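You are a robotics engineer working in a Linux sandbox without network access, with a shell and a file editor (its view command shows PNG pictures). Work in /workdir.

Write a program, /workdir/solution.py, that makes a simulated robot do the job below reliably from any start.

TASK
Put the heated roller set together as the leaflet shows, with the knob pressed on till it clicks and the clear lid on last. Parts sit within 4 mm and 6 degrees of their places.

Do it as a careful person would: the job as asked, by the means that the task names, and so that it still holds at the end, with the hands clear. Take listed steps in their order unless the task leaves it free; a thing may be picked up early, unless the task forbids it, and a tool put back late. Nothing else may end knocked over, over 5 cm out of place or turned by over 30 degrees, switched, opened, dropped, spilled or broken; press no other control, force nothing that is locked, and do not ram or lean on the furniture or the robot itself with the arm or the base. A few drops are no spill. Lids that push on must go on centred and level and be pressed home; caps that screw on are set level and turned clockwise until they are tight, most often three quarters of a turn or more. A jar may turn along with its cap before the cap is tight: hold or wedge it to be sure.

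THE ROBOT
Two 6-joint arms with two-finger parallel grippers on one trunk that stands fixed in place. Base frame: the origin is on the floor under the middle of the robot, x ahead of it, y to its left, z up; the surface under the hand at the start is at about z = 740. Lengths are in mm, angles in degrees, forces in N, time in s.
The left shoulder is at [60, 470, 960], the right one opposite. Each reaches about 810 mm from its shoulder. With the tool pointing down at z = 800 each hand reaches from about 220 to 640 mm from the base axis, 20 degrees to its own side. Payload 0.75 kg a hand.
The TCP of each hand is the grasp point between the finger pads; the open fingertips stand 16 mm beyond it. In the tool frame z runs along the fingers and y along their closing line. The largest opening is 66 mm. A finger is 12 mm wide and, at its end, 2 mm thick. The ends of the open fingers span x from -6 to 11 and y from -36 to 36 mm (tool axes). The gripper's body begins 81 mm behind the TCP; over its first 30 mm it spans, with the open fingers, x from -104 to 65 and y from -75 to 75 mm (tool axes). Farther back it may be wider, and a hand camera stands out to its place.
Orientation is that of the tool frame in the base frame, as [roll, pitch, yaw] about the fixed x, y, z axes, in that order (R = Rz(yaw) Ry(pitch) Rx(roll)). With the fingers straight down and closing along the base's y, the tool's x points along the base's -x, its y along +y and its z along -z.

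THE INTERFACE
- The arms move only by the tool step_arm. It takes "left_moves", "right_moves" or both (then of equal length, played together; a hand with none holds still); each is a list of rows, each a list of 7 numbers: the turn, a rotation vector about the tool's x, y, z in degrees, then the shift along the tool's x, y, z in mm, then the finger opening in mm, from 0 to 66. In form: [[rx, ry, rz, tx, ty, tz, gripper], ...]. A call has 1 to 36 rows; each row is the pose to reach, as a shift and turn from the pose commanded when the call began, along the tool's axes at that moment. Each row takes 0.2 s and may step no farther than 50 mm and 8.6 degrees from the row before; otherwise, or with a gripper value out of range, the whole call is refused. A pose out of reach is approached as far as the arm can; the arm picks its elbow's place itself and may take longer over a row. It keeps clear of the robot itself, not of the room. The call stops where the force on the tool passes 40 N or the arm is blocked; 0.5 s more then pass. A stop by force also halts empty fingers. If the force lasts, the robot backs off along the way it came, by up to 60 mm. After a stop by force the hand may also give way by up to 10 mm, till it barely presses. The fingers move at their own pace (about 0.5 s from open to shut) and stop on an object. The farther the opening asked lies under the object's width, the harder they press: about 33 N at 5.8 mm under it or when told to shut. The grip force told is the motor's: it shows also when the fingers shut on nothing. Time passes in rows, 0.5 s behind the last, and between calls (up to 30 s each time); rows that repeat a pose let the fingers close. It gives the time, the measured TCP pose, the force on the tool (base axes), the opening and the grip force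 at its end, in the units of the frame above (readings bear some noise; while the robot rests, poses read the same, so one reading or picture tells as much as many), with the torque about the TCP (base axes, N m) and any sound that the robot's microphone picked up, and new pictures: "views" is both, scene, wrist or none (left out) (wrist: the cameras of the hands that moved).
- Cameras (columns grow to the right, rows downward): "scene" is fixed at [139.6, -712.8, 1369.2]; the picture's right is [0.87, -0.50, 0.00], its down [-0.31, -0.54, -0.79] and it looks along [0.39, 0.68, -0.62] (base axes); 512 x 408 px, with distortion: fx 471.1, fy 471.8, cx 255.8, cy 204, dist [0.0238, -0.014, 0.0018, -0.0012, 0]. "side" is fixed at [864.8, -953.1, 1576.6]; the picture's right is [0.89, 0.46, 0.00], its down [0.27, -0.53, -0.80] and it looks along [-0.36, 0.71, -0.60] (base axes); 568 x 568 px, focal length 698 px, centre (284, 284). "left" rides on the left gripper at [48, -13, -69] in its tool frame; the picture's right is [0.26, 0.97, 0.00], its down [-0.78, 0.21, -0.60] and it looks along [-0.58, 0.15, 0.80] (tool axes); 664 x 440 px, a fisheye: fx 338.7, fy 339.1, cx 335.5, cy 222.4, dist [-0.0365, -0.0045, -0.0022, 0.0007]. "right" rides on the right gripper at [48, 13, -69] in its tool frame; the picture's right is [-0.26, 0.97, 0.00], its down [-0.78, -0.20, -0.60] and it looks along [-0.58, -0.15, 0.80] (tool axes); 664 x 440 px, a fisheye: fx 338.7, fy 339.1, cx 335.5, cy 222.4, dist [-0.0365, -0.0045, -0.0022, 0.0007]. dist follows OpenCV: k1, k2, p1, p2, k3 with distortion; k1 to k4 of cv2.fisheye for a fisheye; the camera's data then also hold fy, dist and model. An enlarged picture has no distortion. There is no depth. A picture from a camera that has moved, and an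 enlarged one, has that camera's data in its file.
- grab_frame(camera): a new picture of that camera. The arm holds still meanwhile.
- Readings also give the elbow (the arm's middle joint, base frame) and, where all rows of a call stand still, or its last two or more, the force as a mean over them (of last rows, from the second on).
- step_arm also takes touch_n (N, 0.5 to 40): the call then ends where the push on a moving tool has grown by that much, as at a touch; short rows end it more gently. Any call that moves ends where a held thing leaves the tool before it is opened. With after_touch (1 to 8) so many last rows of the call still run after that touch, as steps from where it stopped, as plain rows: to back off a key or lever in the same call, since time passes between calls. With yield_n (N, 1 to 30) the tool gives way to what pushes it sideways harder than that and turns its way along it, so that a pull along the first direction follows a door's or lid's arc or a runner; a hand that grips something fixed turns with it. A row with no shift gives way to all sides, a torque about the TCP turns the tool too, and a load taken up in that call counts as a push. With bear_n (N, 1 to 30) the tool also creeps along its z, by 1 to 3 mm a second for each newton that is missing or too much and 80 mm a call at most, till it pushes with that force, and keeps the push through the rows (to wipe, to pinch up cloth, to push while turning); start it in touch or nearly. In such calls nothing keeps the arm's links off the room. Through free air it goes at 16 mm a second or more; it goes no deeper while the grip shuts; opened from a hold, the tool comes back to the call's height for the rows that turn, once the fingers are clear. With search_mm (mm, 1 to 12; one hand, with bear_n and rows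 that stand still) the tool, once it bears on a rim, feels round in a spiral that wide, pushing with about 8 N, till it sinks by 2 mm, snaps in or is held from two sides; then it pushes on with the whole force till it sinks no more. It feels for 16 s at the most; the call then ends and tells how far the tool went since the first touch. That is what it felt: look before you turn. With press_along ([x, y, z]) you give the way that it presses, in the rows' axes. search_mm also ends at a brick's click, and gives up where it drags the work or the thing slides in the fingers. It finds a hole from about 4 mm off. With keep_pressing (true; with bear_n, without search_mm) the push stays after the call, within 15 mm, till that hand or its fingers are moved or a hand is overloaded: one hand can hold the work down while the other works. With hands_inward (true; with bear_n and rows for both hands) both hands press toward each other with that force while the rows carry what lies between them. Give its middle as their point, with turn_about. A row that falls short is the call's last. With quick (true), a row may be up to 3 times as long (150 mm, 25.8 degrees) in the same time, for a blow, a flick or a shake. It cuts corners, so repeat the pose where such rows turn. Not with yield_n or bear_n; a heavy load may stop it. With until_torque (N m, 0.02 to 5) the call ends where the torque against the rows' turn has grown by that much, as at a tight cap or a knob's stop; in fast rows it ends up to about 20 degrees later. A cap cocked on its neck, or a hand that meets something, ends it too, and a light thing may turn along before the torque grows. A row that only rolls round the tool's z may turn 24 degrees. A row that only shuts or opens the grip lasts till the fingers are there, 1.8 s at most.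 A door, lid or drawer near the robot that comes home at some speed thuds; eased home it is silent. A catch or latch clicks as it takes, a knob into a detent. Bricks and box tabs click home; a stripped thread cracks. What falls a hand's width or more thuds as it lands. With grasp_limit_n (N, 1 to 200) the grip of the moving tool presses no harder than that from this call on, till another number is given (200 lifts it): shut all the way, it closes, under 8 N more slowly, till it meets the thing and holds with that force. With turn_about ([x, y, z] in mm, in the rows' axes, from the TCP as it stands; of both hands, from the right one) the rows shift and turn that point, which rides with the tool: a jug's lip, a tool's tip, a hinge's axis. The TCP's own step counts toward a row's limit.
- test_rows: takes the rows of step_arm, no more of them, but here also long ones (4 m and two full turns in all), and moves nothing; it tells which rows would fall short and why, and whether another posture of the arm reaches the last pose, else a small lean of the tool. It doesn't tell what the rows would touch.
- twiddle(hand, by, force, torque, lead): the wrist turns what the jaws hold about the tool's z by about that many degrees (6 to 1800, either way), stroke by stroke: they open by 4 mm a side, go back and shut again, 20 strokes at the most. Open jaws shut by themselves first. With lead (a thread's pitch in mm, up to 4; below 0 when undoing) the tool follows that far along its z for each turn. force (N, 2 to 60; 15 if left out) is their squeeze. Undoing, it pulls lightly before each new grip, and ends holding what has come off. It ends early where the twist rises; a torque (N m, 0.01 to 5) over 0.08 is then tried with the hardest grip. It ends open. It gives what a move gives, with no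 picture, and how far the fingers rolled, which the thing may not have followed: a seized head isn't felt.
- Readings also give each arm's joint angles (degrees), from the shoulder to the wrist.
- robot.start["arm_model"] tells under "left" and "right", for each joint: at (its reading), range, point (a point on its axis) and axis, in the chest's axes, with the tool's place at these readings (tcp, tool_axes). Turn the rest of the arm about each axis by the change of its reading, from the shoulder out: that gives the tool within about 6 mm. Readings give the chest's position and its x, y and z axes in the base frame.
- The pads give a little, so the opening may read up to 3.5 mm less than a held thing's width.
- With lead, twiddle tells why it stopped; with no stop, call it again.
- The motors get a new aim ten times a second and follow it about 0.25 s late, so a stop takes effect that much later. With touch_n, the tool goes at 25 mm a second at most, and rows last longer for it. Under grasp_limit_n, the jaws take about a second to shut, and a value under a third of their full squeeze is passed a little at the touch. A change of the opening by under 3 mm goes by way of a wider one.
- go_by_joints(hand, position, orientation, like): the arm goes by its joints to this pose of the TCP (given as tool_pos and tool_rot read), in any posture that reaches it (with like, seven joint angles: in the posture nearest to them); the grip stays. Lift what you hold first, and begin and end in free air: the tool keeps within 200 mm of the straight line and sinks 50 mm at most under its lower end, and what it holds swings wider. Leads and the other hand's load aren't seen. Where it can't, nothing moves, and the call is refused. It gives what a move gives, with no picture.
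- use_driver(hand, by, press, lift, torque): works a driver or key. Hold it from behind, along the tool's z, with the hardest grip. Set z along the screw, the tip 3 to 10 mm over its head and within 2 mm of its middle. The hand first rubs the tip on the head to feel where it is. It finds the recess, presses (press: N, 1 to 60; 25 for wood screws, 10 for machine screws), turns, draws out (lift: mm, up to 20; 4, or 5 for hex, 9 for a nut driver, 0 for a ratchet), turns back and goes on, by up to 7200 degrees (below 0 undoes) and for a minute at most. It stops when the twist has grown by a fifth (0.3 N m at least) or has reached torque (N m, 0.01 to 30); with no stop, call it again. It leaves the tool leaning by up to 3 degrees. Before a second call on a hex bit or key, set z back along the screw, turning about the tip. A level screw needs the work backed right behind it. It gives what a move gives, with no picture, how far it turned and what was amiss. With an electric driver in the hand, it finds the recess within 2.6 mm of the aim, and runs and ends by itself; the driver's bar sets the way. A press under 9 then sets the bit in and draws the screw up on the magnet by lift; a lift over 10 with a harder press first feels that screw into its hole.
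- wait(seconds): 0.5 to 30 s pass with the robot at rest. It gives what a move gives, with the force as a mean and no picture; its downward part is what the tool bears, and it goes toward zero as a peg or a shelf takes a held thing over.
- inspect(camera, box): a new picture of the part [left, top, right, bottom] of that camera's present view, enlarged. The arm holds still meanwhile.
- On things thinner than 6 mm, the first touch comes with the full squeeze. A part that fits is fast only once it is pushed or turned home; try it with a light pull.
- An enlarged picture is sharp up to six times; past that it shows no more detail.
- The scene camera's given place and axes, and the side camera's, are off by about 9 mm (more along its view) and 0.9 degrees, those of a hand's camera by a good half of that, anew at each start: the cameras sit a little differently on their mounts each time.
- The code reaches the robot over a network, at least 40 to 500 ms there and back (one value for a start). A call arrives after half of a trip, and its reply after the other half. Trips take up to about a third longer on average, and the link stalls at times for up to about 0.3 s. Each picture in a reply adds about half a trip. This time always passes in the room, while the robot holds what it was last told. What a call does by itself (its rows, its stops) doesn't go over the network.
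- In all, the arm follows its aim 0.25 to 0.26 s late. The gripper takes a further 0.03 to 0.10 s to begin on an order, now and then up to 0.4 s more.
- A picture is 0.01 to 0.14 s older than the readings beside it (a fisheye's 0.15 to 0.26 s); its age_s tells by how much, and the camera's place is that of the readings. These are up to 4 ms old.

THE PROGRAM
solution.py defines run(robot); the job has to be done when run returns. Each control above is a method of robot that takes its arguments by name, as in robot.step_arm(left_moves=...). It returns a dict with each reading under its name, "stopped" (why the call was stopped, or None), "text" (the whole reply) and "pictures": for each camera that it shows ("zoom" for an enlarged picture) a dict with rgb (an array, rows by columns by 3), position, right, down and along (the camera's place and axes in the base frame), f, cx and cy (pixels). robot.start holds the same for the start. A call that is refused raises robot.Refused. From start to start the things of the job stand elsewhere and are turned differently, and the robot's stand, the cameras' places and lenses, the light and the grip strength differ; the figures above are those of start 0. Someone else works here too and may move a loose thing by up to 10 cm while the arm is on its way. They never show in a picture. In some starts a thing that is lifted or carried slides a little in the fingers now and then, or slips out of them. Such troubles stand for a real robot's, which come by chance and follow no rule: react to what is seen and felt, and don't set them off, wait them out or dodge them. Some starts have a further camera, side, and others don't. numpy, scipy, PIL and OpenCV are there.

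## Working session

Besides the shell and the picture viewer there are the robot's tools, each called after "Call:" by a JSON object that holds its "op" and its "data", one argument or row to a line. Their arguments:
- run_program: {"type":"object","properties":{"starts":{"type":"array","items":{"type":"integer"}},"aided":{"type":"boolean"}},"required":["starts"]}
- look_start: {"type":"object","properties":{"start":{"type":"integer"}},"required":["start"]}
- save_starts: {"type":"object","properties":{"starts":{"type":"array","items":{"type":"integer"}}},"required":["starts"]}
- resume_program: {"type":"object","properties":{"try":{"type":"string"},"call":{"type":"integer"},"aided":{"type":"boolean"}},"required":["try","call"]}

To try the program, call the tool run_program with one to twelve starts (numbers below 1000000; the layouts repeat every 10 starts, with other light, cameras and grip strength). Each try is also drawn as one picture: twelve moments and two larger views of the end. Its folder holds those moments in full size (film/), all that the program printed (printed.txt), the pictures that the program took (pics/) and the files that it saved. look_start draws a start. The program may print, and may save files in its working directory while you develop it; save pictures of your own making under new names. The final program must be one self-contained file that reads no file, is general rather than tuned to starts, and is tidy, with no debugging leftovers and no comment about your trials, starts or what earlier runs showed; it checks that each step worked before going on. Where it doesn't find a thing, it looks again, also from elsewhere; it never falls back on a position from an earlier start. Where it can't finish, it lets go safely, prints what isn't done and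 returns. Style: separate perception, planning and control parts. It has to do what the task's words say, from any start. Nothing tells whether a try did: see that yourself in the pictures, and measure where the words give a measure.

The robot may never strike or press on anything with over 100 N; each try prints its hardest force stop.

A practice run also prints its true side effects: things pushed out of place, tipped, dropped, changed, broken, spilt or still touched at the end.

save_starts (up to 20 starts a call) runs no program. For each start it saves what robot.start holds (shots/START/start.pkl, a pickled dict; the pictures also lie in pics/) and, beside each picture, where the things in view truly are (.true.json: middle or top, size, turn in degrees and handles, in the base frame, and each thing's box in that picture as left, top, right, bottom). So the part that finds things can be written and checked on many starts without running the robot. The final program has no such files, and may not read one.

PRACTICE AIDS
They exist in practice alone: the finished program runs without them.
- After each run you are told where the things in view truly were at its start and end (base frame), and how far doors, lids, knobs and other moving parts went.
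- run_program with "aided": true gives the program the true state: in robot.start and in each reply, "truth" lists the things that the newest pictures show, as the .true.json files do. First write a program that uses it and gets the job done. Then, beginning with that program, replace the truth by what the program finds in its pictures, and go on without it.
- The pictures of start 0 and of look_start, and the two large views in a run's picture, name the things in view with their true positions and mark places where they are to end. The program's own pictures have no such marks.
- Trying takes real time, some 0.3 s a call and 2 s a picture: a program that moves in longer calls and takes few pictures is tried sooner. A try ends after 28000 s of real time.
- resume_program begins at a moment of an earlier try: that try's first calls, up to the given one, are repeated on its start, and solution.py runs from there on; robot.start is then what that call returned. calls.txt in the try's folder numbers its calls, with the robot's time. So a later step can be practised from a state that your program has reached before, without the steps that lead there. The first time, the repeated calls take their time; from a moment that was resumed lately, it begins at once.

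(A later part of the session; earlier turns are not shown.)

```bash
cd /workdir && ls && wc -l src/* && cat build.py && cat dev/ed.py && cat src/00_head* src/10_geometry* src/20_robot*
```

```text
build.py
dev
pics
runs
shots
solution.py
src
start0
   17 src/00_head.py
  214 src/10_geometry.py
  113 src/20_robot.py
  143 src/30_things.py
  215 src/40_vision.py
  366 src/50_scene.py
  212 src/60_planning.py
  172 src/70_control.py
  385 src/80_job.py
 1837 total
import glob,sys
parts=sorted(glob.glob('/workdir/src/[0-9]*.py'))
s=''.join(open(p).read() for p in parts).rstrip()+'\n'
open('/workdir/dev/sol.py','w').write(s)
if len(sys.argv)>1:
    if sys.argv[1]=='final': open('/workdir/solution.py','w').write(''.join(l for l in s.splitlines(True) if not l.rstrip().endswith('#D')))
    else: open('/workdir/solution.py','w').write(s+'\n\n'+open(sys.argv[1]).read())
import os; os.chdir('/workdir')
def sub(f,a,b):
    f=[x for x in __import__('glob').glob('src/%s*'%f)][0] if f.isdigit() else f
    s=open(f).read(); assert s.count(a)>=1,(f,a); open(f,'w').write(s.replace(a,b,1))
def cut(f,a,b,new):
    f=[x for x in __import__('glob').glob('src/%s*'%f)][0] if f.isdigit() else f
    s=open(f).read(); i=s.index(a); j=s.index(b,i) if b else len(s); open(f,'w').write(s[:i]+new+s[j:])
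"""Puts the heated roller set together: rollers, clip rack, clips, knob and, last, the lid.

Lengths are in mm and angles in degrees. Poses are 4 x 4 matrices in the robot's base frame.
"""
import collections
import contextlib
import copy
import functools
import itertools

import cv2
import numpy as np
from scipy.optimize import least_squares
from scipy.spatial import ConvexHull
from scipy.spatial.transform import Rotation


# ======================================================================================
# Geometry
# ======================================================================================

EX, EY, EZ = np.eye(3)


def rot(axis, degrees):
    """The rotation about an axis by an angle, or by each of several."""
    turn = np.asarray(degrees, float)[..., None] * np.asarray(axis, float)
    return Rotation.from_rotvec(turn.reshape(-1, 3), degrees=True).as_matrix().reshape(turn.shape[:-1] + (3, 3))


def rotvec(R):
    """The rotation vector of R, in degrees."""
    R = R[..., :3, :3]
    return Rotation.from_matrix(R.reshape(-1, 3, 3)).as_rotvec(degrees=True).reshape(R.shape[:-1])


def norm(v):
    return np.linalg.norm(v, axis=-1)


def unit(v):
    return v / np.maximum(norm(v), 1e-9)[..., None]


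def angle(a, b):
    return np.degrees(np.arccos(np.clip((unit(a) * unit(b)).sum(-1), -1, 1)))


def heading(v):
    return np.degrees(np.arctan2(v[..., 1], v[..., 0]))


def pose(p=(0, 0, 0), R=np.eye(3)):
    T = np.zeros(np.broadcast_shapes(np.shape(p)[:-1], R.shape[:-2]) + (4, 4))
    T[..., :3, :3], T[..., :3, 3], T[..., 3, 3] = R, p, 1
    return T


def spin(axis, degrees):
    return pose(R=rot(axis, degrees))


def inv(T):
    R = T[..., :3, :3].swapaxes(-1, -2)
    return pose(-(R @ T[..., :3, 3:])[..., 0], R)


def apply(T, points):
    return np.asarray(points, float) @ T[:3, :3].T + T[:3, 3]


def shifted(T, by):
    return pose(T[..., :3, 3] + by, T[..., :3, :3])


def nudged(T, x):
    """T shifted by x[:3] and turned about its own origin by x[3:] degrees, in the outer axes."""
    return pose(T[..., :3, 3] + x[..., :3], rot(x[..., 3:], 1.0) @ T[..., :3, :3])


def offset(A, B):
    """The shift and turn that take pose A to pose B, in the outer axes."""
    turn = rotvec(B[..., :3, :3] @ A[..., :3, :3].swapaxes(-1, -2))
    return np.concatenate([B[..., :3, 3] - A[..., :3, 3], turn], -1)


def turn_between(a, b):
    return rot(unit(np.cross(a, b)), angle(a, b))


def unspun(T, like):
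    """T, turned about its own z until it is as near to another pose as it gets."""
    return pose(T[:3, 3], turn_between(like[:3, 2], T[:3, 2]) @ like[:3, :3])


def ramp(x, low, high):
    return np.clip((x - low) / (high - low), 0, 1)


def box(x, y, z):
    return np.array(list(itertools.product(x, y, z)), float)


def disc(radius, z, centre=(0, 0), sides=24):
    a = np.linspace(0, 2 * np.pi, sides, endpoint=False)
    return np.c_[centre[0] + radius * np.cos(a), centre[1] + radius * np.sin(a), np.full(sides, float(z))]


def lathe(profile, centre=(0, 0), sides=24):
    return np.concatenate([disc(r, z, centre, sides) for r, z in profile])


def prism(profile, y):
    return np.array([(x, v, z) for x, z in profile for v in y], float)


def mirrored(pieces):
    return [piece * (s, 1, 1) for piece in pieces for s in (1, -1)]


def loop(corners, step):
    """Points along a closed polygon, and its direction at each."""
    points, along = [], []
    for a, b in zip(corners, np.roll(corners, -1, 0)):
        n = max(1, round(norm(b - a) / step))
        points += [a + (b - a) * (i + 0.5) / n for i in range(n)]
        along += [unit(b - a)] * n
    return np.array(points), np.array(along)


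def rectangle(x, y, z):
    return box(x, y, [z])[[0, 2, 3, 1]]


class Drawing:
    """Closed lines on a surface; each runs anticlockwise round its colour, as seen from above."""

    def __init__(self, polygons, colour, step):
        self.edge, self.along = map(np.concatenate, zip(*[loop(corners, step) for corners in polygons]))
        self.colour, self.sharp = colour, np.ones(len(self.edge), bool)

    def edges_from(self, eye):
        out = unit(np.cross(self.along, eye - self.edge))
        return self.edge, self.along, out, np.ones(len(out), bool)


class Shape:
    """A rigid body made of convex pieces, with points sampled along its edges."""

    def __init__(self, pieces, colour=None, step=2.0):
        self.pieces, self.colour = [np.asarray(p, float) for p in pieces], colour
        self.corners = np.concatenate(self.pieces)
        planes, samples, owner = [], [], []
        for k, piece in enumerate(self.pieces):
            hull = ConvexHull(piece)
            planes.append(np.unique(hull.equations.round(5), axis=0))
            for f, neighbours in enumerate(hull.neighbors):
                for corner, g in enumerate(neighbours):
                    na, nb = hull.equations[[f, g], :3]
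                    if g < f or na @ nb > 0.9999:
                        continue
                    a, b = piece[np.delete(hull.simplices[f], corner)]
                    n = max(1, round(np.linalg.norm(b - a) / step))
                    samples += [(a + (b - a) * (i + 0.5) / n, unit(b - a), na, nb) for i in range(n)]
                    owner += [k] * n
        self.planes = np.concatenate(planes)
        self.first = np.cumsum([0] + [len(p) for p in planes[:-1]])
        samples = np.array(samples)
        depth = self._depths(samples[:, 0])
        depth[np.arange(len(owner)), owner] = np.inf
        self.edge, self.along, self.face_a, self.face_b = samples[depth.min(1) > 0.05].transpose(1, 0, 2)
        self.sharp = (self.face_a * self.face_b).sum(1) < 0.6

    def _depths(self, points):
        return np.maximum.reduceat(points @ self.planes[:, :3].T + self.planes[:, 3], self.first, axis=1)

    def distance(self, points):
        """A lower bound of each point's distance from the body; negative inside."""
        return self._depths(points).min(1)

    def hides(self, eye, points, margin=0.0, short=0.4):
        """Whether the body, grown by the margin, lies between the eye and each point."""
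        ray = points - eye
        reach = np.linalg.norm(ray, axis=1)
        rate = (ray / reach[:, None]) @ self.planes[:, :3].T
        rate[np.abs(rate) < 1e-9] = 1e-9
        t = -(self.planes[:, :3] @ eye + self.planes[:, 3] - margin) / rate
        enter = np.maximum.reduceat(np.where(rate < 0, t, -np.inf), self.first, axis=1)
        leave = np.minimum.reduceat(np.where(rate > 0, t, np.inf), self.first, axis=1)
        return ((enter < leave) & (leave > 0) & (enter < reach[:, None] - short)).any(1)

    def edges_from(self, eye):
        """Visible edge points, their tangents and outward directions, and which are on the outline."""
        sight = eye - self.edge
        front_a, front_b = (self.face_a * sight).sum(1) > 0, (self.face_b * sight).sum(1) > 0
        contour = front_a != front_b
        take = contour | front_a & front_b & self.sharp
        take[take] = ~self.hides(eye, self.edge[take], margin=-0.05)
        points, along = self.edge[take], self.along[take]
        out = unit(np.cross(along, sight[take]))
        out *= np.where((out * (self.face_a + self.face_b)[take]).sum(1) < 0, -1, 1)[:, None]
        return points, along, out, contour[take] & ~self.hides(eye, points + 0.3 * out, short=-1e3)


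class Relief:
    """The height of whatever stands at each place."""

    CORNER, SIZE = np.array([-150.0, -800.0]), (1100, 1600)

    def __init__(self, pieces):
        self.pieces, self.maps = sorted(pieces, key=lambda piece: piece[:, 2].max()), {}

    def _map(self, margin):
        if margin not in self.maps:
            heights = self.maps[margin] = np.zeros(self.SIZE, np.float32)
            for piece in self.pieces:
                outline = cv2.convexHull(np.round(piece[:, 1::-1] - self.CORNER[::-1]).astype(np.int32))
                cv2.fillConvexPoly(heights, outline, piece[:, 2].max())
                cv2.polylines(heights, [outline], True, piece[:, 2].max(), max(1, 2 * margin))
        return self.maps[margin]

    def height(self, points, margin=0):
        cells = np.clip(np.round(points[..., :2] - self.CORNER).astype(int), 0, np.array(self.SIZE) - 1)
        return self._map(margin)[cells[..., 0], cells[..., 1]]

    def gap(self, poses, points, margin):
        """For each pose, how far the points are above all things, these grown sideways by the margin."""
        placed = points @ poses[..., :3, :3].swapaxes(-1, -2) + poses[..., None, :3, 3]
        return (placed[..., 2] - self.height(placed, margin)).min(-1)


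# ======================================================================================
# What is known of the robot
# ======================================================================================

SIDE_SIGN = {"left": 1, "right": -1}
UPPER_ARM, FOREARM, HAND = np.array([59.55, 0.0, 300.0]), 300.0, 199.9
WRIST_TO_TOOL = rot(EY, 90)
JOINT_LOW = np.array([-100, -90, 19, -120, 14, -170])
JOINT_HIGH = np.array([100, 67.5, 165, 120, 121, 170])
FULL_OPENING = 66.0
TABLE_HEIGHT = 740.0


def shoulder(side):
    return np.array([60.0, 470.0 * SIDE_SIGN[side], 960.0])


def forward(side, q):
    """The tool's pose at these joint angles."""
    m = -SIDE_SIGN[side]
    R = rot(EZ, m * q[..., 0]) @ rot(EY, q[..., 1])
    p = shoulder(side) + R @ UPPER_ARM
    R = R @ rot(EY, q[..., 2] - 90)
    p = p + FOREARM * R[..., 0]
    R = R @ rot(EX, m * q[..., 3]) @ rot(EY, q[..., 4]) @ rot(EX, m * q[..., 5])
    return pose(p + HAND * R[..., 0], R @ WRIST_TO_TOOL)


def inverse(side, T):
    """The joint angles for a tool pose, elbow up; out of reach, the elbow comes out straight."""
    m = -SIDE_SIGN[side]
    wrist = T[..., :3, 3] - HAND * T[..., :3, 2] - shoulder(side)
    upper, crank = norm(UPPER_ARM), angle(UPPER_ARM, EZ)
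    bend = np.arccos(np.clip((norm(wrist) ** 2 - upper ** 2 - FOREARM ** 2) / (2 * upper * FOREARM), -1, 1))
    lift = angle(wrist, EZ) - crank - np.degrees(np.arctan2(FOREARM * np.sin(bend), upper + FOREARM * np.cos(bend)))
    waist, elbow = heading(wrist), np.degrees(bend) + crank
    W = rot(EY, 90 - lift - elbow) @ rot(EZ, -waist) @ T[..., :3, :3] @ WRIST_TO_TOOL.T
    twist = np.degrees(np.arctan2(W[..., 1, 0], -W[..., 2, 0]))
    roll = np.degrees(np.arctan2(W[..., 0, 1], W[..., 0, 2]))
    return np.stack([m * waist, lift, elbow, m * twist, angle(W[..., 0], EX), m * roll], -1)


def jacobian(side, q, tool=np.eye(4)):
    """Shift and turn of a frame on the tool for one degree of each joint; 6 x 6."""
    return offset(forward(side, q) @ tool, forward(side, q + 0.01 * np.eye(6)) @ tool).T / 0.01


def joint_room(q):
    """How far the joints are from the ends of their useful ranges; negative beyond them."""
    return np.minimum(q - JOINT_LOW, JOINT_HIGH - q).min(-1)


def hand_turn(bearing, lean=0.0, roll=0.0):
    """The tool pointing down, leaning out toward a bearing, its camera on the near side but for the roll."""
    return rot(EZ, bearing) @ rot(EY, 180 - np.asarray(lean, float)) @ rot(EZ, roll)


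class ArmModel:
    """An arm's kinematics with its errors: joint offsets, the camera's mount and the seat of the shoulder."""

    SPREAD = np.array([1, 1, 1, 2, 2, 4] + [4, 4, 4, 0.6, 0.6, 0.6] + [1.5, 1.5, 1.5, 0.6, 0.6, 0.01])

    def __init__(self, side, errors=np.zeros(18)):
        self.side = side
        self.correct(errors)

    def correct(self, errors):
        s, origin = SIDE_SIGN[self.side], pose(shoulder(self.side))
        along, right = unit(np.array([-0.577, 0.1518 * s, 0.8025])), unit(np.array([0.2544 * s, 0.9671, 0]))
        mount = pose((48.2, -12.8 * s, -69.3), np.stack([right, np.cross(along, right), along], 1))
        self.errors, self.mount, self.seat = errors, nudged(mount, errors[6:12]), nudged(origin, errors[12:]) @ inv(origin)

    def tool(self, q):
        """Where the tool truly is when the motors read q."""
        return self.seat @ forward(self.side, q + self.errors[:6])

    def camera(self, q):
        return self.tool(q) @ self.mount

    def joints(self, T):
        """What the motors read when the tool truly is at T."""
        return inverse(self.side, inv(self.seat) @ T) - self.errors[:6]


def section(z, x, y):
    return box(x, y, [z])


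FINGER_SECTIONS = [section(16.5, (-2.5, 8.5), (0, 2)), section(0, (-7, 10.5), (0, 7)),
                   section(-40, (-24, 20), (3, 27)), section(-50, (-28, 28), (4, 27)),
                   section(-74, (-22, 22), (5, 27))]
FINGER = Shape([np.r_[a, b] for a, b in zip(FINGER_SECTIONS, FINGER_SECTIONS[1:])], step=3)
PALM = Shape([box((-21, 21), (-76, 76), (-100, -73)), box((-40, 35), (-45, 45), (-140, -85)),
              box((-43, 43), (-43, 43), (-230, -130)), box((-116, -58), (-26, 26), (-140, -94)),
              box((-60, -38), (-20, 20), (-150, -110))], step=12)
CAMERA_HOUSING = {side: Shape([box((39, 67), (-13 * s - 13, -13 * s + 13), (-92, -66)),
                               box((20, 55), (-13 * s - 8, -13 * s + 8), (-105, -80))], step=7)
                  for side, s in SIDE_SIGN.items()}
PLATFORM = Shape([box((-300, 172), (-750, 750), (770, 835))], step=500)


def finger_poses(opening):
    """Each finger's frame in the tool's; the second is a mirror image of the first."""
    return [pose((0, s * opening / 2, 0), np.diag([1.0, s, 1.0])) for s in (1, -1)]


def hand_points(side, opening):
    """Points along the edges of the hand, in the tool frame."""
    finger = np.r_[FINGER.corners, FINGER.edge[::2]]
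    return np.concatenate([apply(T, finger) for T in finger_poses(opening)]
                          + [points for shape in (PALM, CAMERA_HOUSING[side]) for points in (shape.corners, shape.edge)])
```

```bash
cd /workdir && cat src/30_things* src/40_vision*
```

```text
# ======================================================================================
# What is known of the roller set
# ======================================================================================

class Kind:
    """A kind of part. Its frame lies in its middle, with z up as the part sits in the heater.

    Twins are the turns that leave it looking the same, rests the ways it can lie, and grips the tool's
    poses in its frame, each with a cost. The entry is how far it slides down into its place. It may be
    let go there as high as its slack, or at one of its slants, and drops home by its weight.
    """

    def __init__(self, name, colour, shape, twins, rests, grips, grip_width, entry,
                 slack=2.8, slants=(), release_room=7.0, features=None):
        self.name, self.colour, self.shape, self.features = name, colour, shape, features or [shape]
        self.twins, self.rests = twins, [rot(EZ, yaw) @ R for R, yaws in rests for yaw in yaws]
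        self.uprights = [R for R in self.rests if R[2, 2] > 0.9]
        self.slack, self.slants, self.release_opening = slack, [(np.eye(4), 0.0), *slants], grip_width + release_room
        body = np.concatenate([hand_points(side, grip_width) for side in SIDE_SIGN])
        body = body[body[:, 2] < -30]
        self.grips, self.grip_cost = map(np.array, zip(*[grip for grip in grips if shape.distance(apply(grip[0], body)).min() > 3]))
        self.grip_width, self.entry = grip_width, entry
        self.width, self.length, self.height = np.ptp(shape.corners, axis=0)
        self.radius, self.round = norm(shape.corners).max(), len(twins) > 2

    def standing_on(self, point, R=np.eye(3)):
        """The part's pose when turned by R, with its middle over the point and its lowest spot level with it."""
        return pose(point - EZ * (self.shape.corners @ R[2]).min(), R)

    def foot(self, T):
        """The frame under the part's middle, level with its lowest spot."""
        return shifted(T, EZ * (self.shape.corners @ T[2, :3]).min())

    def misfit(self, T, place):
        """How far a pose is from a place: across, in height and in turn."""
        turns = [angle(T[:3, 2], twin[:3, 2]) if self.round else norm(offset(T, twin)[3:]) for twin in place @ self.twins]
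        return np.array([norm(T[:2, 3] - place[:2, 3]), abs(T[2, 3] - place[2, 3]), min(turns)])


def centred(pieces):
    top = max(piece[:, 2].max() for piece in pieces)
    return [piece - EZ * top / 2 for piece in pieces]


def grips(holds, leans):
    """Grips that close along x and lean toward y; a hold is (y, z, how far out on the pads it lies, cost)."""
    return [(pose((0, y, z), hand_turn(90, lean, roll)) @ pose((-2, 0, -out)), cost + min(lean / 70, 1) ** 2 + roll / 400)
            for y, z, out, cost in holds for lean in leans for roll in (0, 180)]


UPRIGHT, ON_SIDE, ON_HEAD = rot(EX, [0, 90, 180])
HALF_TURNS, ALL_ROUND = spin(EZ, [0, 180]), spin(EZ, np.arange(0, 360, 15))
LEANS = (0, 12, 22, 30, 38, 45, 51, 57, 63, 69)
RACK_PLATE = 5.6


def roller(name, colour, radius):
    flanges = [lathe([(radius - 1, 31 * s), (radius, 30 * s), (radius, 26.8 * s)], sides=32) for s in (1, -1)]
    body, bore = (lathe([(r, -z), (r, z)], sides=32) for r, z in ((radius - 1.3, 26.8), (0.45 * radius, 31.1)))
    return Kind(name, colour, Shape(flanges + [body, bore], colour, step=2.5), np.r_[ALL_ROUND, ALL_ROUND @ pose(R=ON_HEAD)],
                [(UPRIGHT, [0]), (ON_SIDE, range(0, 180, 30))],
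                grips([(0, 17, 3, 0), (0, 22, 6, 0.3), (0, 22, 11, 0.9)], LEANS) + grips([(0, 0, 5, 0), (0, 0, 10, 0.5)], [90]),
                grip_width=1.9 * radius, entry=50, slack=13)


def clip():
    outer = [(3.1, 0), (8.8, 0), (13.2, 6), (14.7, 13), (13, 20.3), (7.6, 26.5), (0, 26.5)]
    inner = [(3.1, 3), (7.5, 3), (11, 7.5), (12, 13), (10.5, 18.5), (6, 23.2), (0, 23.2)]
    quads = [outer[k:k + 2] + inner[k:k + 2] for k in range(6)] + [[(7.6, 26.5), (9.4, 37.6), (6.8, 37.6), (4.1, 26.5)]]
    shape = Shape(centred(mirrored([prism(quad, (-9, 9)) for quad in quads])), "amber")
    rests = [(UPRIGHT, range(0, 180, 30)), (ON_SIDE, range(0, 360, 30)), (rot(EY, 102), range(0, 360, 30)), (ON_HEAD, range(0, 180, 30))]
    by_wings = grips([(0, 18, 8, 0), (-4, 18, 8, 0.4), (-6, 18, 9, 0.9)], LEANS + (90,))
    by_hinge = [(spin(EZ, 90) @ T, cost) for T, cost in grips([(0, 5, 7, 3), (0, 5, 11, 3.5)], (35, 50, 65, 125, 140, 155))]
    return Kind("clip", "amber", shape, HALF_TURNS, rests, by_wings + by_hinge, grip_width=18.8, entry=20.5, slack=4.5)


def rack():
    plate = box((-20.3, 20.3), (-45.8, 45.8), (0, RACK_PLATE))
    rail = prism([(s * x, z) for x, z in ((2.1, RACK_PLATE), (2.1, 21.5), (0.9, 25)) for s in (1, -1)], (-44, 44))
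    fins = [np.r_[box((-12, 12), (y - 0.8, y + 0.8), (RACK_PLATE, 11)), box((-12, 12), [y], [15.5])] for y in range(-44, 45, 22)]
    return Kind("rack", "grey", Shape(centred([plate, rail] + fins), step=3), HALF_TURNS, [(UPRIGHT, range(0, 180, 15))],
                grips([(-11, 7.5, 9, 0), (-33, 7.5, 9, 1.5)], LEANS[:8]), grip_width=4.2, entry=7, slack=4)


def knob():
    shape = Shape(centred([lathe([(12.85, 0), (12.85, 17.8), (12.2, 18.8)], sides=32)]))
    return Kind("knob", "slate", shape, ALL_ROUND, [(UPRIGHT, [0]), (ON_SIDE, range(0, 360, 30))],
                grips([(0, 3, 9, 0), (0, 4, 12, 0.6)], LEANS) + grips([(0, 0, 9, 0.5)], [90]) + grips([(0, -4, 11, 1)], (125, 135)),
                grip_width=25.7, entry=11, slack=6)


def lid():
    shell, handle = centred([box((-83, 83), (-123, 123), (0, 82)),
                             prism([(-7, 82), (7, 82), (7, 101), (4, 104), (-4, 104), (-7, 101)], (-35, 35))])
    rims = Drawing([rectangle((-82, 82), (-122, 122), z) for z in (-51, 29)], "bright line", step=8)
    near_edge = pose(shell.min(0) * (1, 0, 1))
    return Kind("lid", "clear", Shape([shell, handle], step=20), HALF_TURNS, [(UPRIGHT, range(0, 180, 15))],
                grips([(y, 43.5, 8, (y / 16) ** 2) for y in (0, -10, -20, -27)], LEANS), grip_width=14, entry=70,
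                slants=[(near_edge @ spin(EY, -tilt) @ inv(near_edge), 2.5 + tilt / 2) for tilt in (2, 4, 6, 8)], release_room=26,
                features=[rims, Shape([handle], step=4)])


LARGE, MEDIUM, SMALL = (roller("large roller", "purple", 18.9), roller("medium roller", "teal", 15.8),
                        roller("small roller", "pink", 12.6))
CLIP, RACK, KNOB, LID = clip(), rack(), knob(), lid()

# The heater's frame: origin on the deck, x away from the dial, y along the rows of posts.
MAT_LEVEL, TABLE_LEVEL, BODY_LEVEL, WELL_FLOOR, POST_HEIGHT = -45.0, -53.0, -9.0, 0.9, 50.0
POSTS = {LARGE: [(53.0, 87.0 - 58 * k) for k in range(4)],
         MEDIUM: [(0.0, 90.0 - 53 * k) for k in range(3)],
         SMALL: [(-50.0, 90.0 - 53 * k) for k in range(3)]}
RING_RADIUS = {LARGE: 18.0, MEDIUM: 15.0, SMALL: 12.0}
RINGS = [Drawing([disc(RING_RADIUS[kind] + s * 2.9, 0, post, 36)[::s] for post in posts for s in (1, -1)],
                 kind.colour, step=9) for kind, posts in POSTS.items()]
WELL, SHAFT, DECK = np.array([-21.5, -78.9]), np.array([-103.8, -77.2]), np.array([2.7, 0.0])
HEATER_PLAN = np.array([[-128, 90], [-130, 130]])
HEATER_BODY = Shape([box(*HEATER_PLAN, (MAT_LEVEL, BODY_LEVEL)), box((-75.4, 81.2), (-118.8, 118.8), (BODY_LEVEL, 0))], step=50)
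DECK_EDGE = Shape([box((-75.4, 81.2), (-118.8, 118.8), (BODY_LEVEL, -0.9))], step=7)
HEATER_PIECES = (HEATER_BODY.pieces + [box((-72, 29.5), (-103.5, -54.5), (0, 7)), lathe([(3.5, BODY_LEVEL), (3.5, 2)], SHAFT)]
                 + [lathe([(0.4 * RING_RADIUS[kind], z) for z in (0, POST_HEIGHT)], post) for kind in POSTS for post in POSTS[kind]])

# The parts' places, in the order of the leaflet.
PLACES = [(kind, kind.standing_on(np.array([*point, level]), R)) for kind, points, level, R in
          [(kind, posts, 0, UPRIGHT) for kind, posts in POSTS.items()]
          + [(RACK, [WELL], WELL_FLOOR, rot(EZ, 90)),
             (CLIP, [WELL + (x, 0) for x in (33, 11, -11, -33)], WELL_FLOOR + RACK_PLATE, rot(EZ, 90)),
             (KNOB, [SHAFT], BODY_LEVEL, UPRIGHT), (LID, [DECK], BODY_LEVEL, UPRIGHT)] for point in points]

# The bench, in the frame that the heater has at first, and the leaflet in the frame of its foot.
MAT, MAT_BORDER, TABLE = np.array([[-228, 102], [-391, 391]]), 6.5, np.array([[-277, 420], [-605, 545]])
BASKET = box((108, 340), (-620, -425), (TABLE_LEVEL, TABLE_LEVEL + 110))
WALL = box((-800, 800), (560, 700), (TABLE_LEVEL, 700))
LEAFLET_WIDTH, LEAFLET_SLOPE, LEAFLET_DEPTH = 420.0, 1.85, 145.0


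def within(area, points, margin=0.0):
    return ((points[..., :2] > area[:, 0] + margin) & (points[..., :2] < area[:, 1] - margin)).all(-1)


def ground_level(points):
    return np.where(within(MAT, points), MAT_LEVEL, TABLE_LEVEL)


# ======================================================================================
# Perception: pictures, and fitting known shapes to them
# ======================================================================================

def blurred(image, sigma):
    return cv2.GaussianBlur(np.asarray(image, np.float32), (0, 0), sigma)


def evened(rgb):
    """The colours over the brightness round about, so that edges in light and shade compare."""
    rgb = blurred(rgb, 0.6)
    return rgb / (blurred(rgb.mean(-1), 6) + 20)[..., None]


class Picture:
    """A hand camera's picture, placed in the base frame through its arm's model."""

    LENS_RADIUS = 340

    def __init__(self, data, model, joints, opening):
        self.rgb, self.model, self.joints, self.opening = np.asarray(data["rgb"]), model, joints, opening
        self.focal = np.array([data["f"], data.get("fy", data["f"])], float)
        self.centre = np.array([data["cx"], data["cy"]], float)
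        self.fisheye = np.r_[1, data["dist"]] if data.get("model") == "fisheye" else None
        if self.fisheye is None:
            self.rgb = cv2.resize(self.rgb, None, fx=0.5, fy=0.5, interpolation=cv2.INTER_AREA)
            self.focal, self.centre = self.focal / 2, (self.centre - 0.5) / 2
        self.evened, self.screens = evened(self.rgb), []
        self.place()

    def place(self):
        self.pose = self.model.camera(self.joints)
        self.eye, self.tool = self.pose[:3, 3], self.model.tool(self.joints)

    def project(self, points):
        local = (points - self.eye) @ self.pose[:3, :3]
        if self.fisheye is None:
            return local[..., :2] / np.maximum(local[..., 2:], 1e-3) * self.focal + self.centre
        across = np.maximum(np.hypot(local[..., 0], local[..., 1]), 1e-9)
        theta = np.arctan2(across, local[..., 2])
        bent = theta * np.polyval(self.fisheye[::-1], np.minimum(theta, 1.3) ** 2)
        return local[..., :2] * (bent / across)[..., None] * self.focal + self.centre

    def rays(self, pixels):
        u = (pixels - self.centre) / self.focal
        if self.fisheye is not None:
            theta = bent = np.maximum(norm(u), 1e-9)
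            for _ in range(6):
                theta = bent / np.polyval(self.fisheye[::-1], theta ** 2)
            u = u * (np.tan(theta) / bent)[..., None]
        return unit(np.concatenate([u, np.ones_like(u[..., :1])], -1)) @ self.pose[:3, :3].T

    def sample(self, image, points):
        """The image's values where the points appear."""
        pixels = self.project(points).reshape(-1, 2)
        count, width = len(pixels), 256
        grid = np.resize(np.clip(pixels, -9, 9999), (count // width + 1, width, 2)).astype(np.float32)
        values = cv2.remap(image, grid, None, cv2.INTER_LINEAR).reshape((-1,) + image.shape[2:])
        return values[:count].reshape(points.shape[:-1] + image.shape[2:])

    def behind(self, parts):
        """The same picture, with what these parts hide left out of account."""
        picture = copy.copy(self)
        picture.screens = list(parts)
        return picture

    def shows(self, points):
        """Whether each point lies within the picture and isn't behind a finger or a screening part."""
        pixels = self.project(points)
        inside = (pixels > 1).all(1) & (pixels < np.array(self.rgb.shape[1::-1]) - 2).all(1)
        if self.fisheye is not None:
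            inside &= norm(pixels - self.centre) < self.LENS_RADIUS
        for finger in finger_poses(self.opening):
            back = inv(self.tool @ finger)
            inside[inside] = ~FINGER.hides(apply(back, self.eye), apply(back, points[inside]), 1.0)
        sights = unit(points - self.eye)
        for part in self.screens:
            back, near = inv(part.pose), inside & (norm(np.cross(sights, part.middle - self.eye)) < part.kind.radius)
            inside[near] = ~part.kind.shape.hides(apply(back, self.eye), apply(back, points[near]), short=2.0)
        return inside

    def clear(self):
        """1 where the picture shows the room, 0 where the fingers or the lens's rim are."""
        rows, columns = self.rgb.shape[:2]
        pixels = np.stack(np.meshgrid(np.arange(1.5, columns, 4), np.arange(1.5, rows, 4)), -1)
        shown = self.shows(self.eye + 200 * self.rays(pixels.reshape(-1, 2))).reshape(pixels.shape[:2])
        return cv2.resize(shown.astype(np.float32), (columns, rows), interpolation=cv2.INTER_NEAREST)


TINTS = {"purple": (0.85, -1.35, 0.5), "teal": (-1.1, 1.1, 0), "pink": (1, -0.8, -0.2), "amber": (0.6, 0.2, -0.8)}
CONTRAST = np.array([[0.17, 0.17, 0.17], [1.0, -1.0, 0.0], [0.0, -0.8, 0.8]])


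def edge_response(profile, colour, outline):
    """How well each place along profiles across an edge looks like that edge."""
    if colour == "bright line":
        bright = profile.mean(-1)
        return bright[:, 3:-3] - (bright[:, :-6] + bright[:, 6:]) / 2 - np.abs(bright[:, :-6] - bright[:, 6:]) / 4
    change = (profile[:, 1:-5] + profile[:, 2:-4] - profile[:, 4:-2] - profile[:, 5:-1]) / 2
    contrast = norm(change @ CONTRAST.T)
    return np.where(outline[:, None], change @ TINTS[colour], contrast / 2) if colour in TINTS else contrast


def find_edges(picture, feature, T, reach):
    """Looks across each of a feature's edges, up to the reach, for the edge in the picture.

    Gives the points, the directions looked along, how far along them the edges lie, how clear they are,
    how finely they are seen, and which are on the outline.
    """
    points, along, out, outline = feature.edges_from(apply(inv(T), picture.eye))
    points, along, out = apply(T, points), along @ T[:3, :3].T, out @ T[:3, :3].T
    seen = picture.shows(np.r_[points - reach / 2 * out, points + reach / 2 * out]).reshape(2, -1).all(0)
    points, along, out, outline = points[seen], along[seen], out[seen], outline[seen]
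    pixel = norm(points - picture.eye) / picture.focal[0]
    step = np.maximum(0.7 * pixel, reach / 10)
    half = int(np.ceil(reach / step.min(initial=reach))) + 1
    shifts = step[:, None] * np.arange(-half - 3, half + 4)
    lines = points[:, None] + shifts[..., None] * out[:, None]
    beside = 1.2 * step[:, None, None] * along[:, None]
    profile = picture.sample(picture.evened, np.stack([lines - beside, lines, lines + beside])).mean(0)
    response, shifts = edge_response(profile, feature.colour, outline), shifts[:, 3:-3]
    before, peak, after = response[:, :-2], response[:, 1:-1], response[:, 2:]
    found = shifts[:, 1:-1] + step[:, None] * (before - after) / np.minimum(2 * (before - 2 * peak + after), -1e-9)
    peak = peak * (peak >= np.maximum(before, after)) * (np.abs(found) < reach)
    best = np.arange(len(points)), (np.sqrt(np.maximum(peak, 0)) / (1 + (found / reach) ** 2)).argmax(1)
    strength = ramp(peak[best], 0.02, 0.07)
    return points, out, np.where(strength > 0, found[best], 0), strength, np.maximum(0.6 * pixel, 0.25), outline


def fit_pose(features, T, pictures, reaches, spread=(30, 30, 30, 30, 30, 30), prior=None):
    """Moves the pose until the features' edges lie on the pictures'; also gives the share of outline that does.

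    The spread, in the outer axes, is how far the pose may well lie from the prior.
    """
    prior = T if prior is None else prior
    stiffness = np.diag(1 / np.array(spread, float) ** 2) if np.ndim(spread) == 1 else np.linalg.inv(spread)
    share = 0.0
    for reach in reaches:
        found = [find_edges(picture, feature, T, reach) for picture in pictures for feature in features]
        points, out, miss, strength, blur, outline = map(np.concatenate, zip(*found))
        if outline.sum() < 10:
            return T, 0.0
        J, trust = np.c_[out, np.radians(np.cross(points - T[:3, 3], out))], np.where(outline, 0.25, 0.08) * strength
        x, pull = np.zeros(6), offset(T, prior)
        for slack in reach / np.array([1, 2, 4, 6, 6]):
            weight = trust / (blur ** 2 + slack ** 2) / (1 + (miss - J @ x) ** 2 / (blur ** 2 + slack ** 2) / 2) ** 2
            x = np.linalg.solve((J.T * weight) @ J + stiffness, J.T @ (weight * miss) + stiffness @ pull)
        T, share = nudged(T, x), float(np.mean((strength * (np.abs(miss - J @ x) < 2.5 * blur))[outline]))
    return T, share


def level_grid(frame, xs, ys, z=0.0):
    """Points of a level grid in a frame; rows run along x."""
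    X, Y = np.meshgrid(xs, ys, indexing="ij")
    return apply(frame, np.stack([X, Y, np.full_like(X, z)], -1))


def find_heater(picture, guess, shift, turn):
    """The heater's pose as this picture alone has it, from its rings; None if they aren't seen."""
    cell, half = 2.0, np.array([135.0, 135.0])
    xs, ys = (np.arange(-h - shift, h + shift, cell) for h in half)
    grid = level_grid(guess, xs, ys)
    tints = picture.sample(picture.evened, grid) @ np.transpose([TINTS[rings.colour] for rings in RINGS])
    view = (np.clip(tints, -0.1, 0.5) * picture.sample(picture.clear, grid)[..., None]).astype(np.float32)
    plane = level_grid(np.eye(4), *(np.arange(-h, h, cell) for h in half))
    best = (-np.inf,)
    for yaw, scale in itertools.product(np.arange(-turn, turn + 1, 3), (0.91, 0.955, 1, 1.045, 1.09)):
        local, layers = plane @ rot(EZ, yaw) / scale, []
        for kind, posts in POSTS.items():
            off = np.min([norm(local[..., :2] - post) for post in posts], 0) - RING_RADIUS[kind]
            ring, round_it = np.abs(off) < 3, (off > 4) & (off < 9)
            layers.append(ring / ring.sum() - round_it / round_it.sum())
        score = cv2.matchTemplate(view, np.stack(layers, -1).astype(np.float32), cv2.TM_CCORR)
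        best = max(best, (score.max(), yaw, scale, np.unravel_index(score.argmax(), score.shape)))
    _, yaw, scale, at = best
    T = guess @ pose((*(np.array(at) * cell - shift), 0), rot(EZ, yaw))
    T = shifted(T, (T[:3, 3] - picture.eye) * (1 / scale - 1))
    T, share = fit_pose(RINGS, T, [picture], (4, 4, 3, 2, 1.5, 1.5))
    return T if share > 0.4 else None


def refit_heater(picture, heater):
    """The heater's pose as one picture has it, if it is about where it was and enough of it shows; else None."""
    T, share = fit_pose(RINGS + [DECK_EDGE], heater, [picture], (6, 4, 3, 2, 1.5, 1.5), (2, 2, 0.7, 0.2, 0.2, 0.7))
    return T if share > 0.45 else None


def sighting_error(model, joints, heater, seen):
    """How far the heater, as the camera has seen it, lies from its pose; in units of the noise."""
    return offset(heater, model.camera(joints) @ seen) / np.array([0.4, 0.4, 0.4, 0.1, 0.1, 0.07])


def calibrate(sightings, models, heater):
    """Fits the arms' errors and the heater's place to sightings (side, joints, heater in camera)."""
    def unpack(x):
        return pose(x[:3], rot(EZ, x[3])), dict(zip(models, x[4:].reshape(len(models), -1)))

    def residuals(x):
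        T, errors = unpack(x)
        rows = [errors[side] / ArmModel.SPREAD for side in models] + [[(x[2] + TABLE_LEVEL - TABLE_HEIGHT) / 3]]
        for side in models:
            mine = [s[1:] for s in sightings if s[0] == side]
            if mine:
                joints, seen = map(np.array, zip(*mine))
                rows.append(sighting_error(ArmModel(side, errors[side]), joints, T, seen).ravel())
        return np.concatenate(rows)

    start = np.concatenate([heater[:3, 3], [heading(heater[:3, 0])]] + [m.errors for m in models.values()])
    heater, errors = unpack(least_squares(residuals, start, loss="soft_l1", f_scale=2.0).x)
    for side, model in models.items():
        model.correct(errors[side])
    return heater
```

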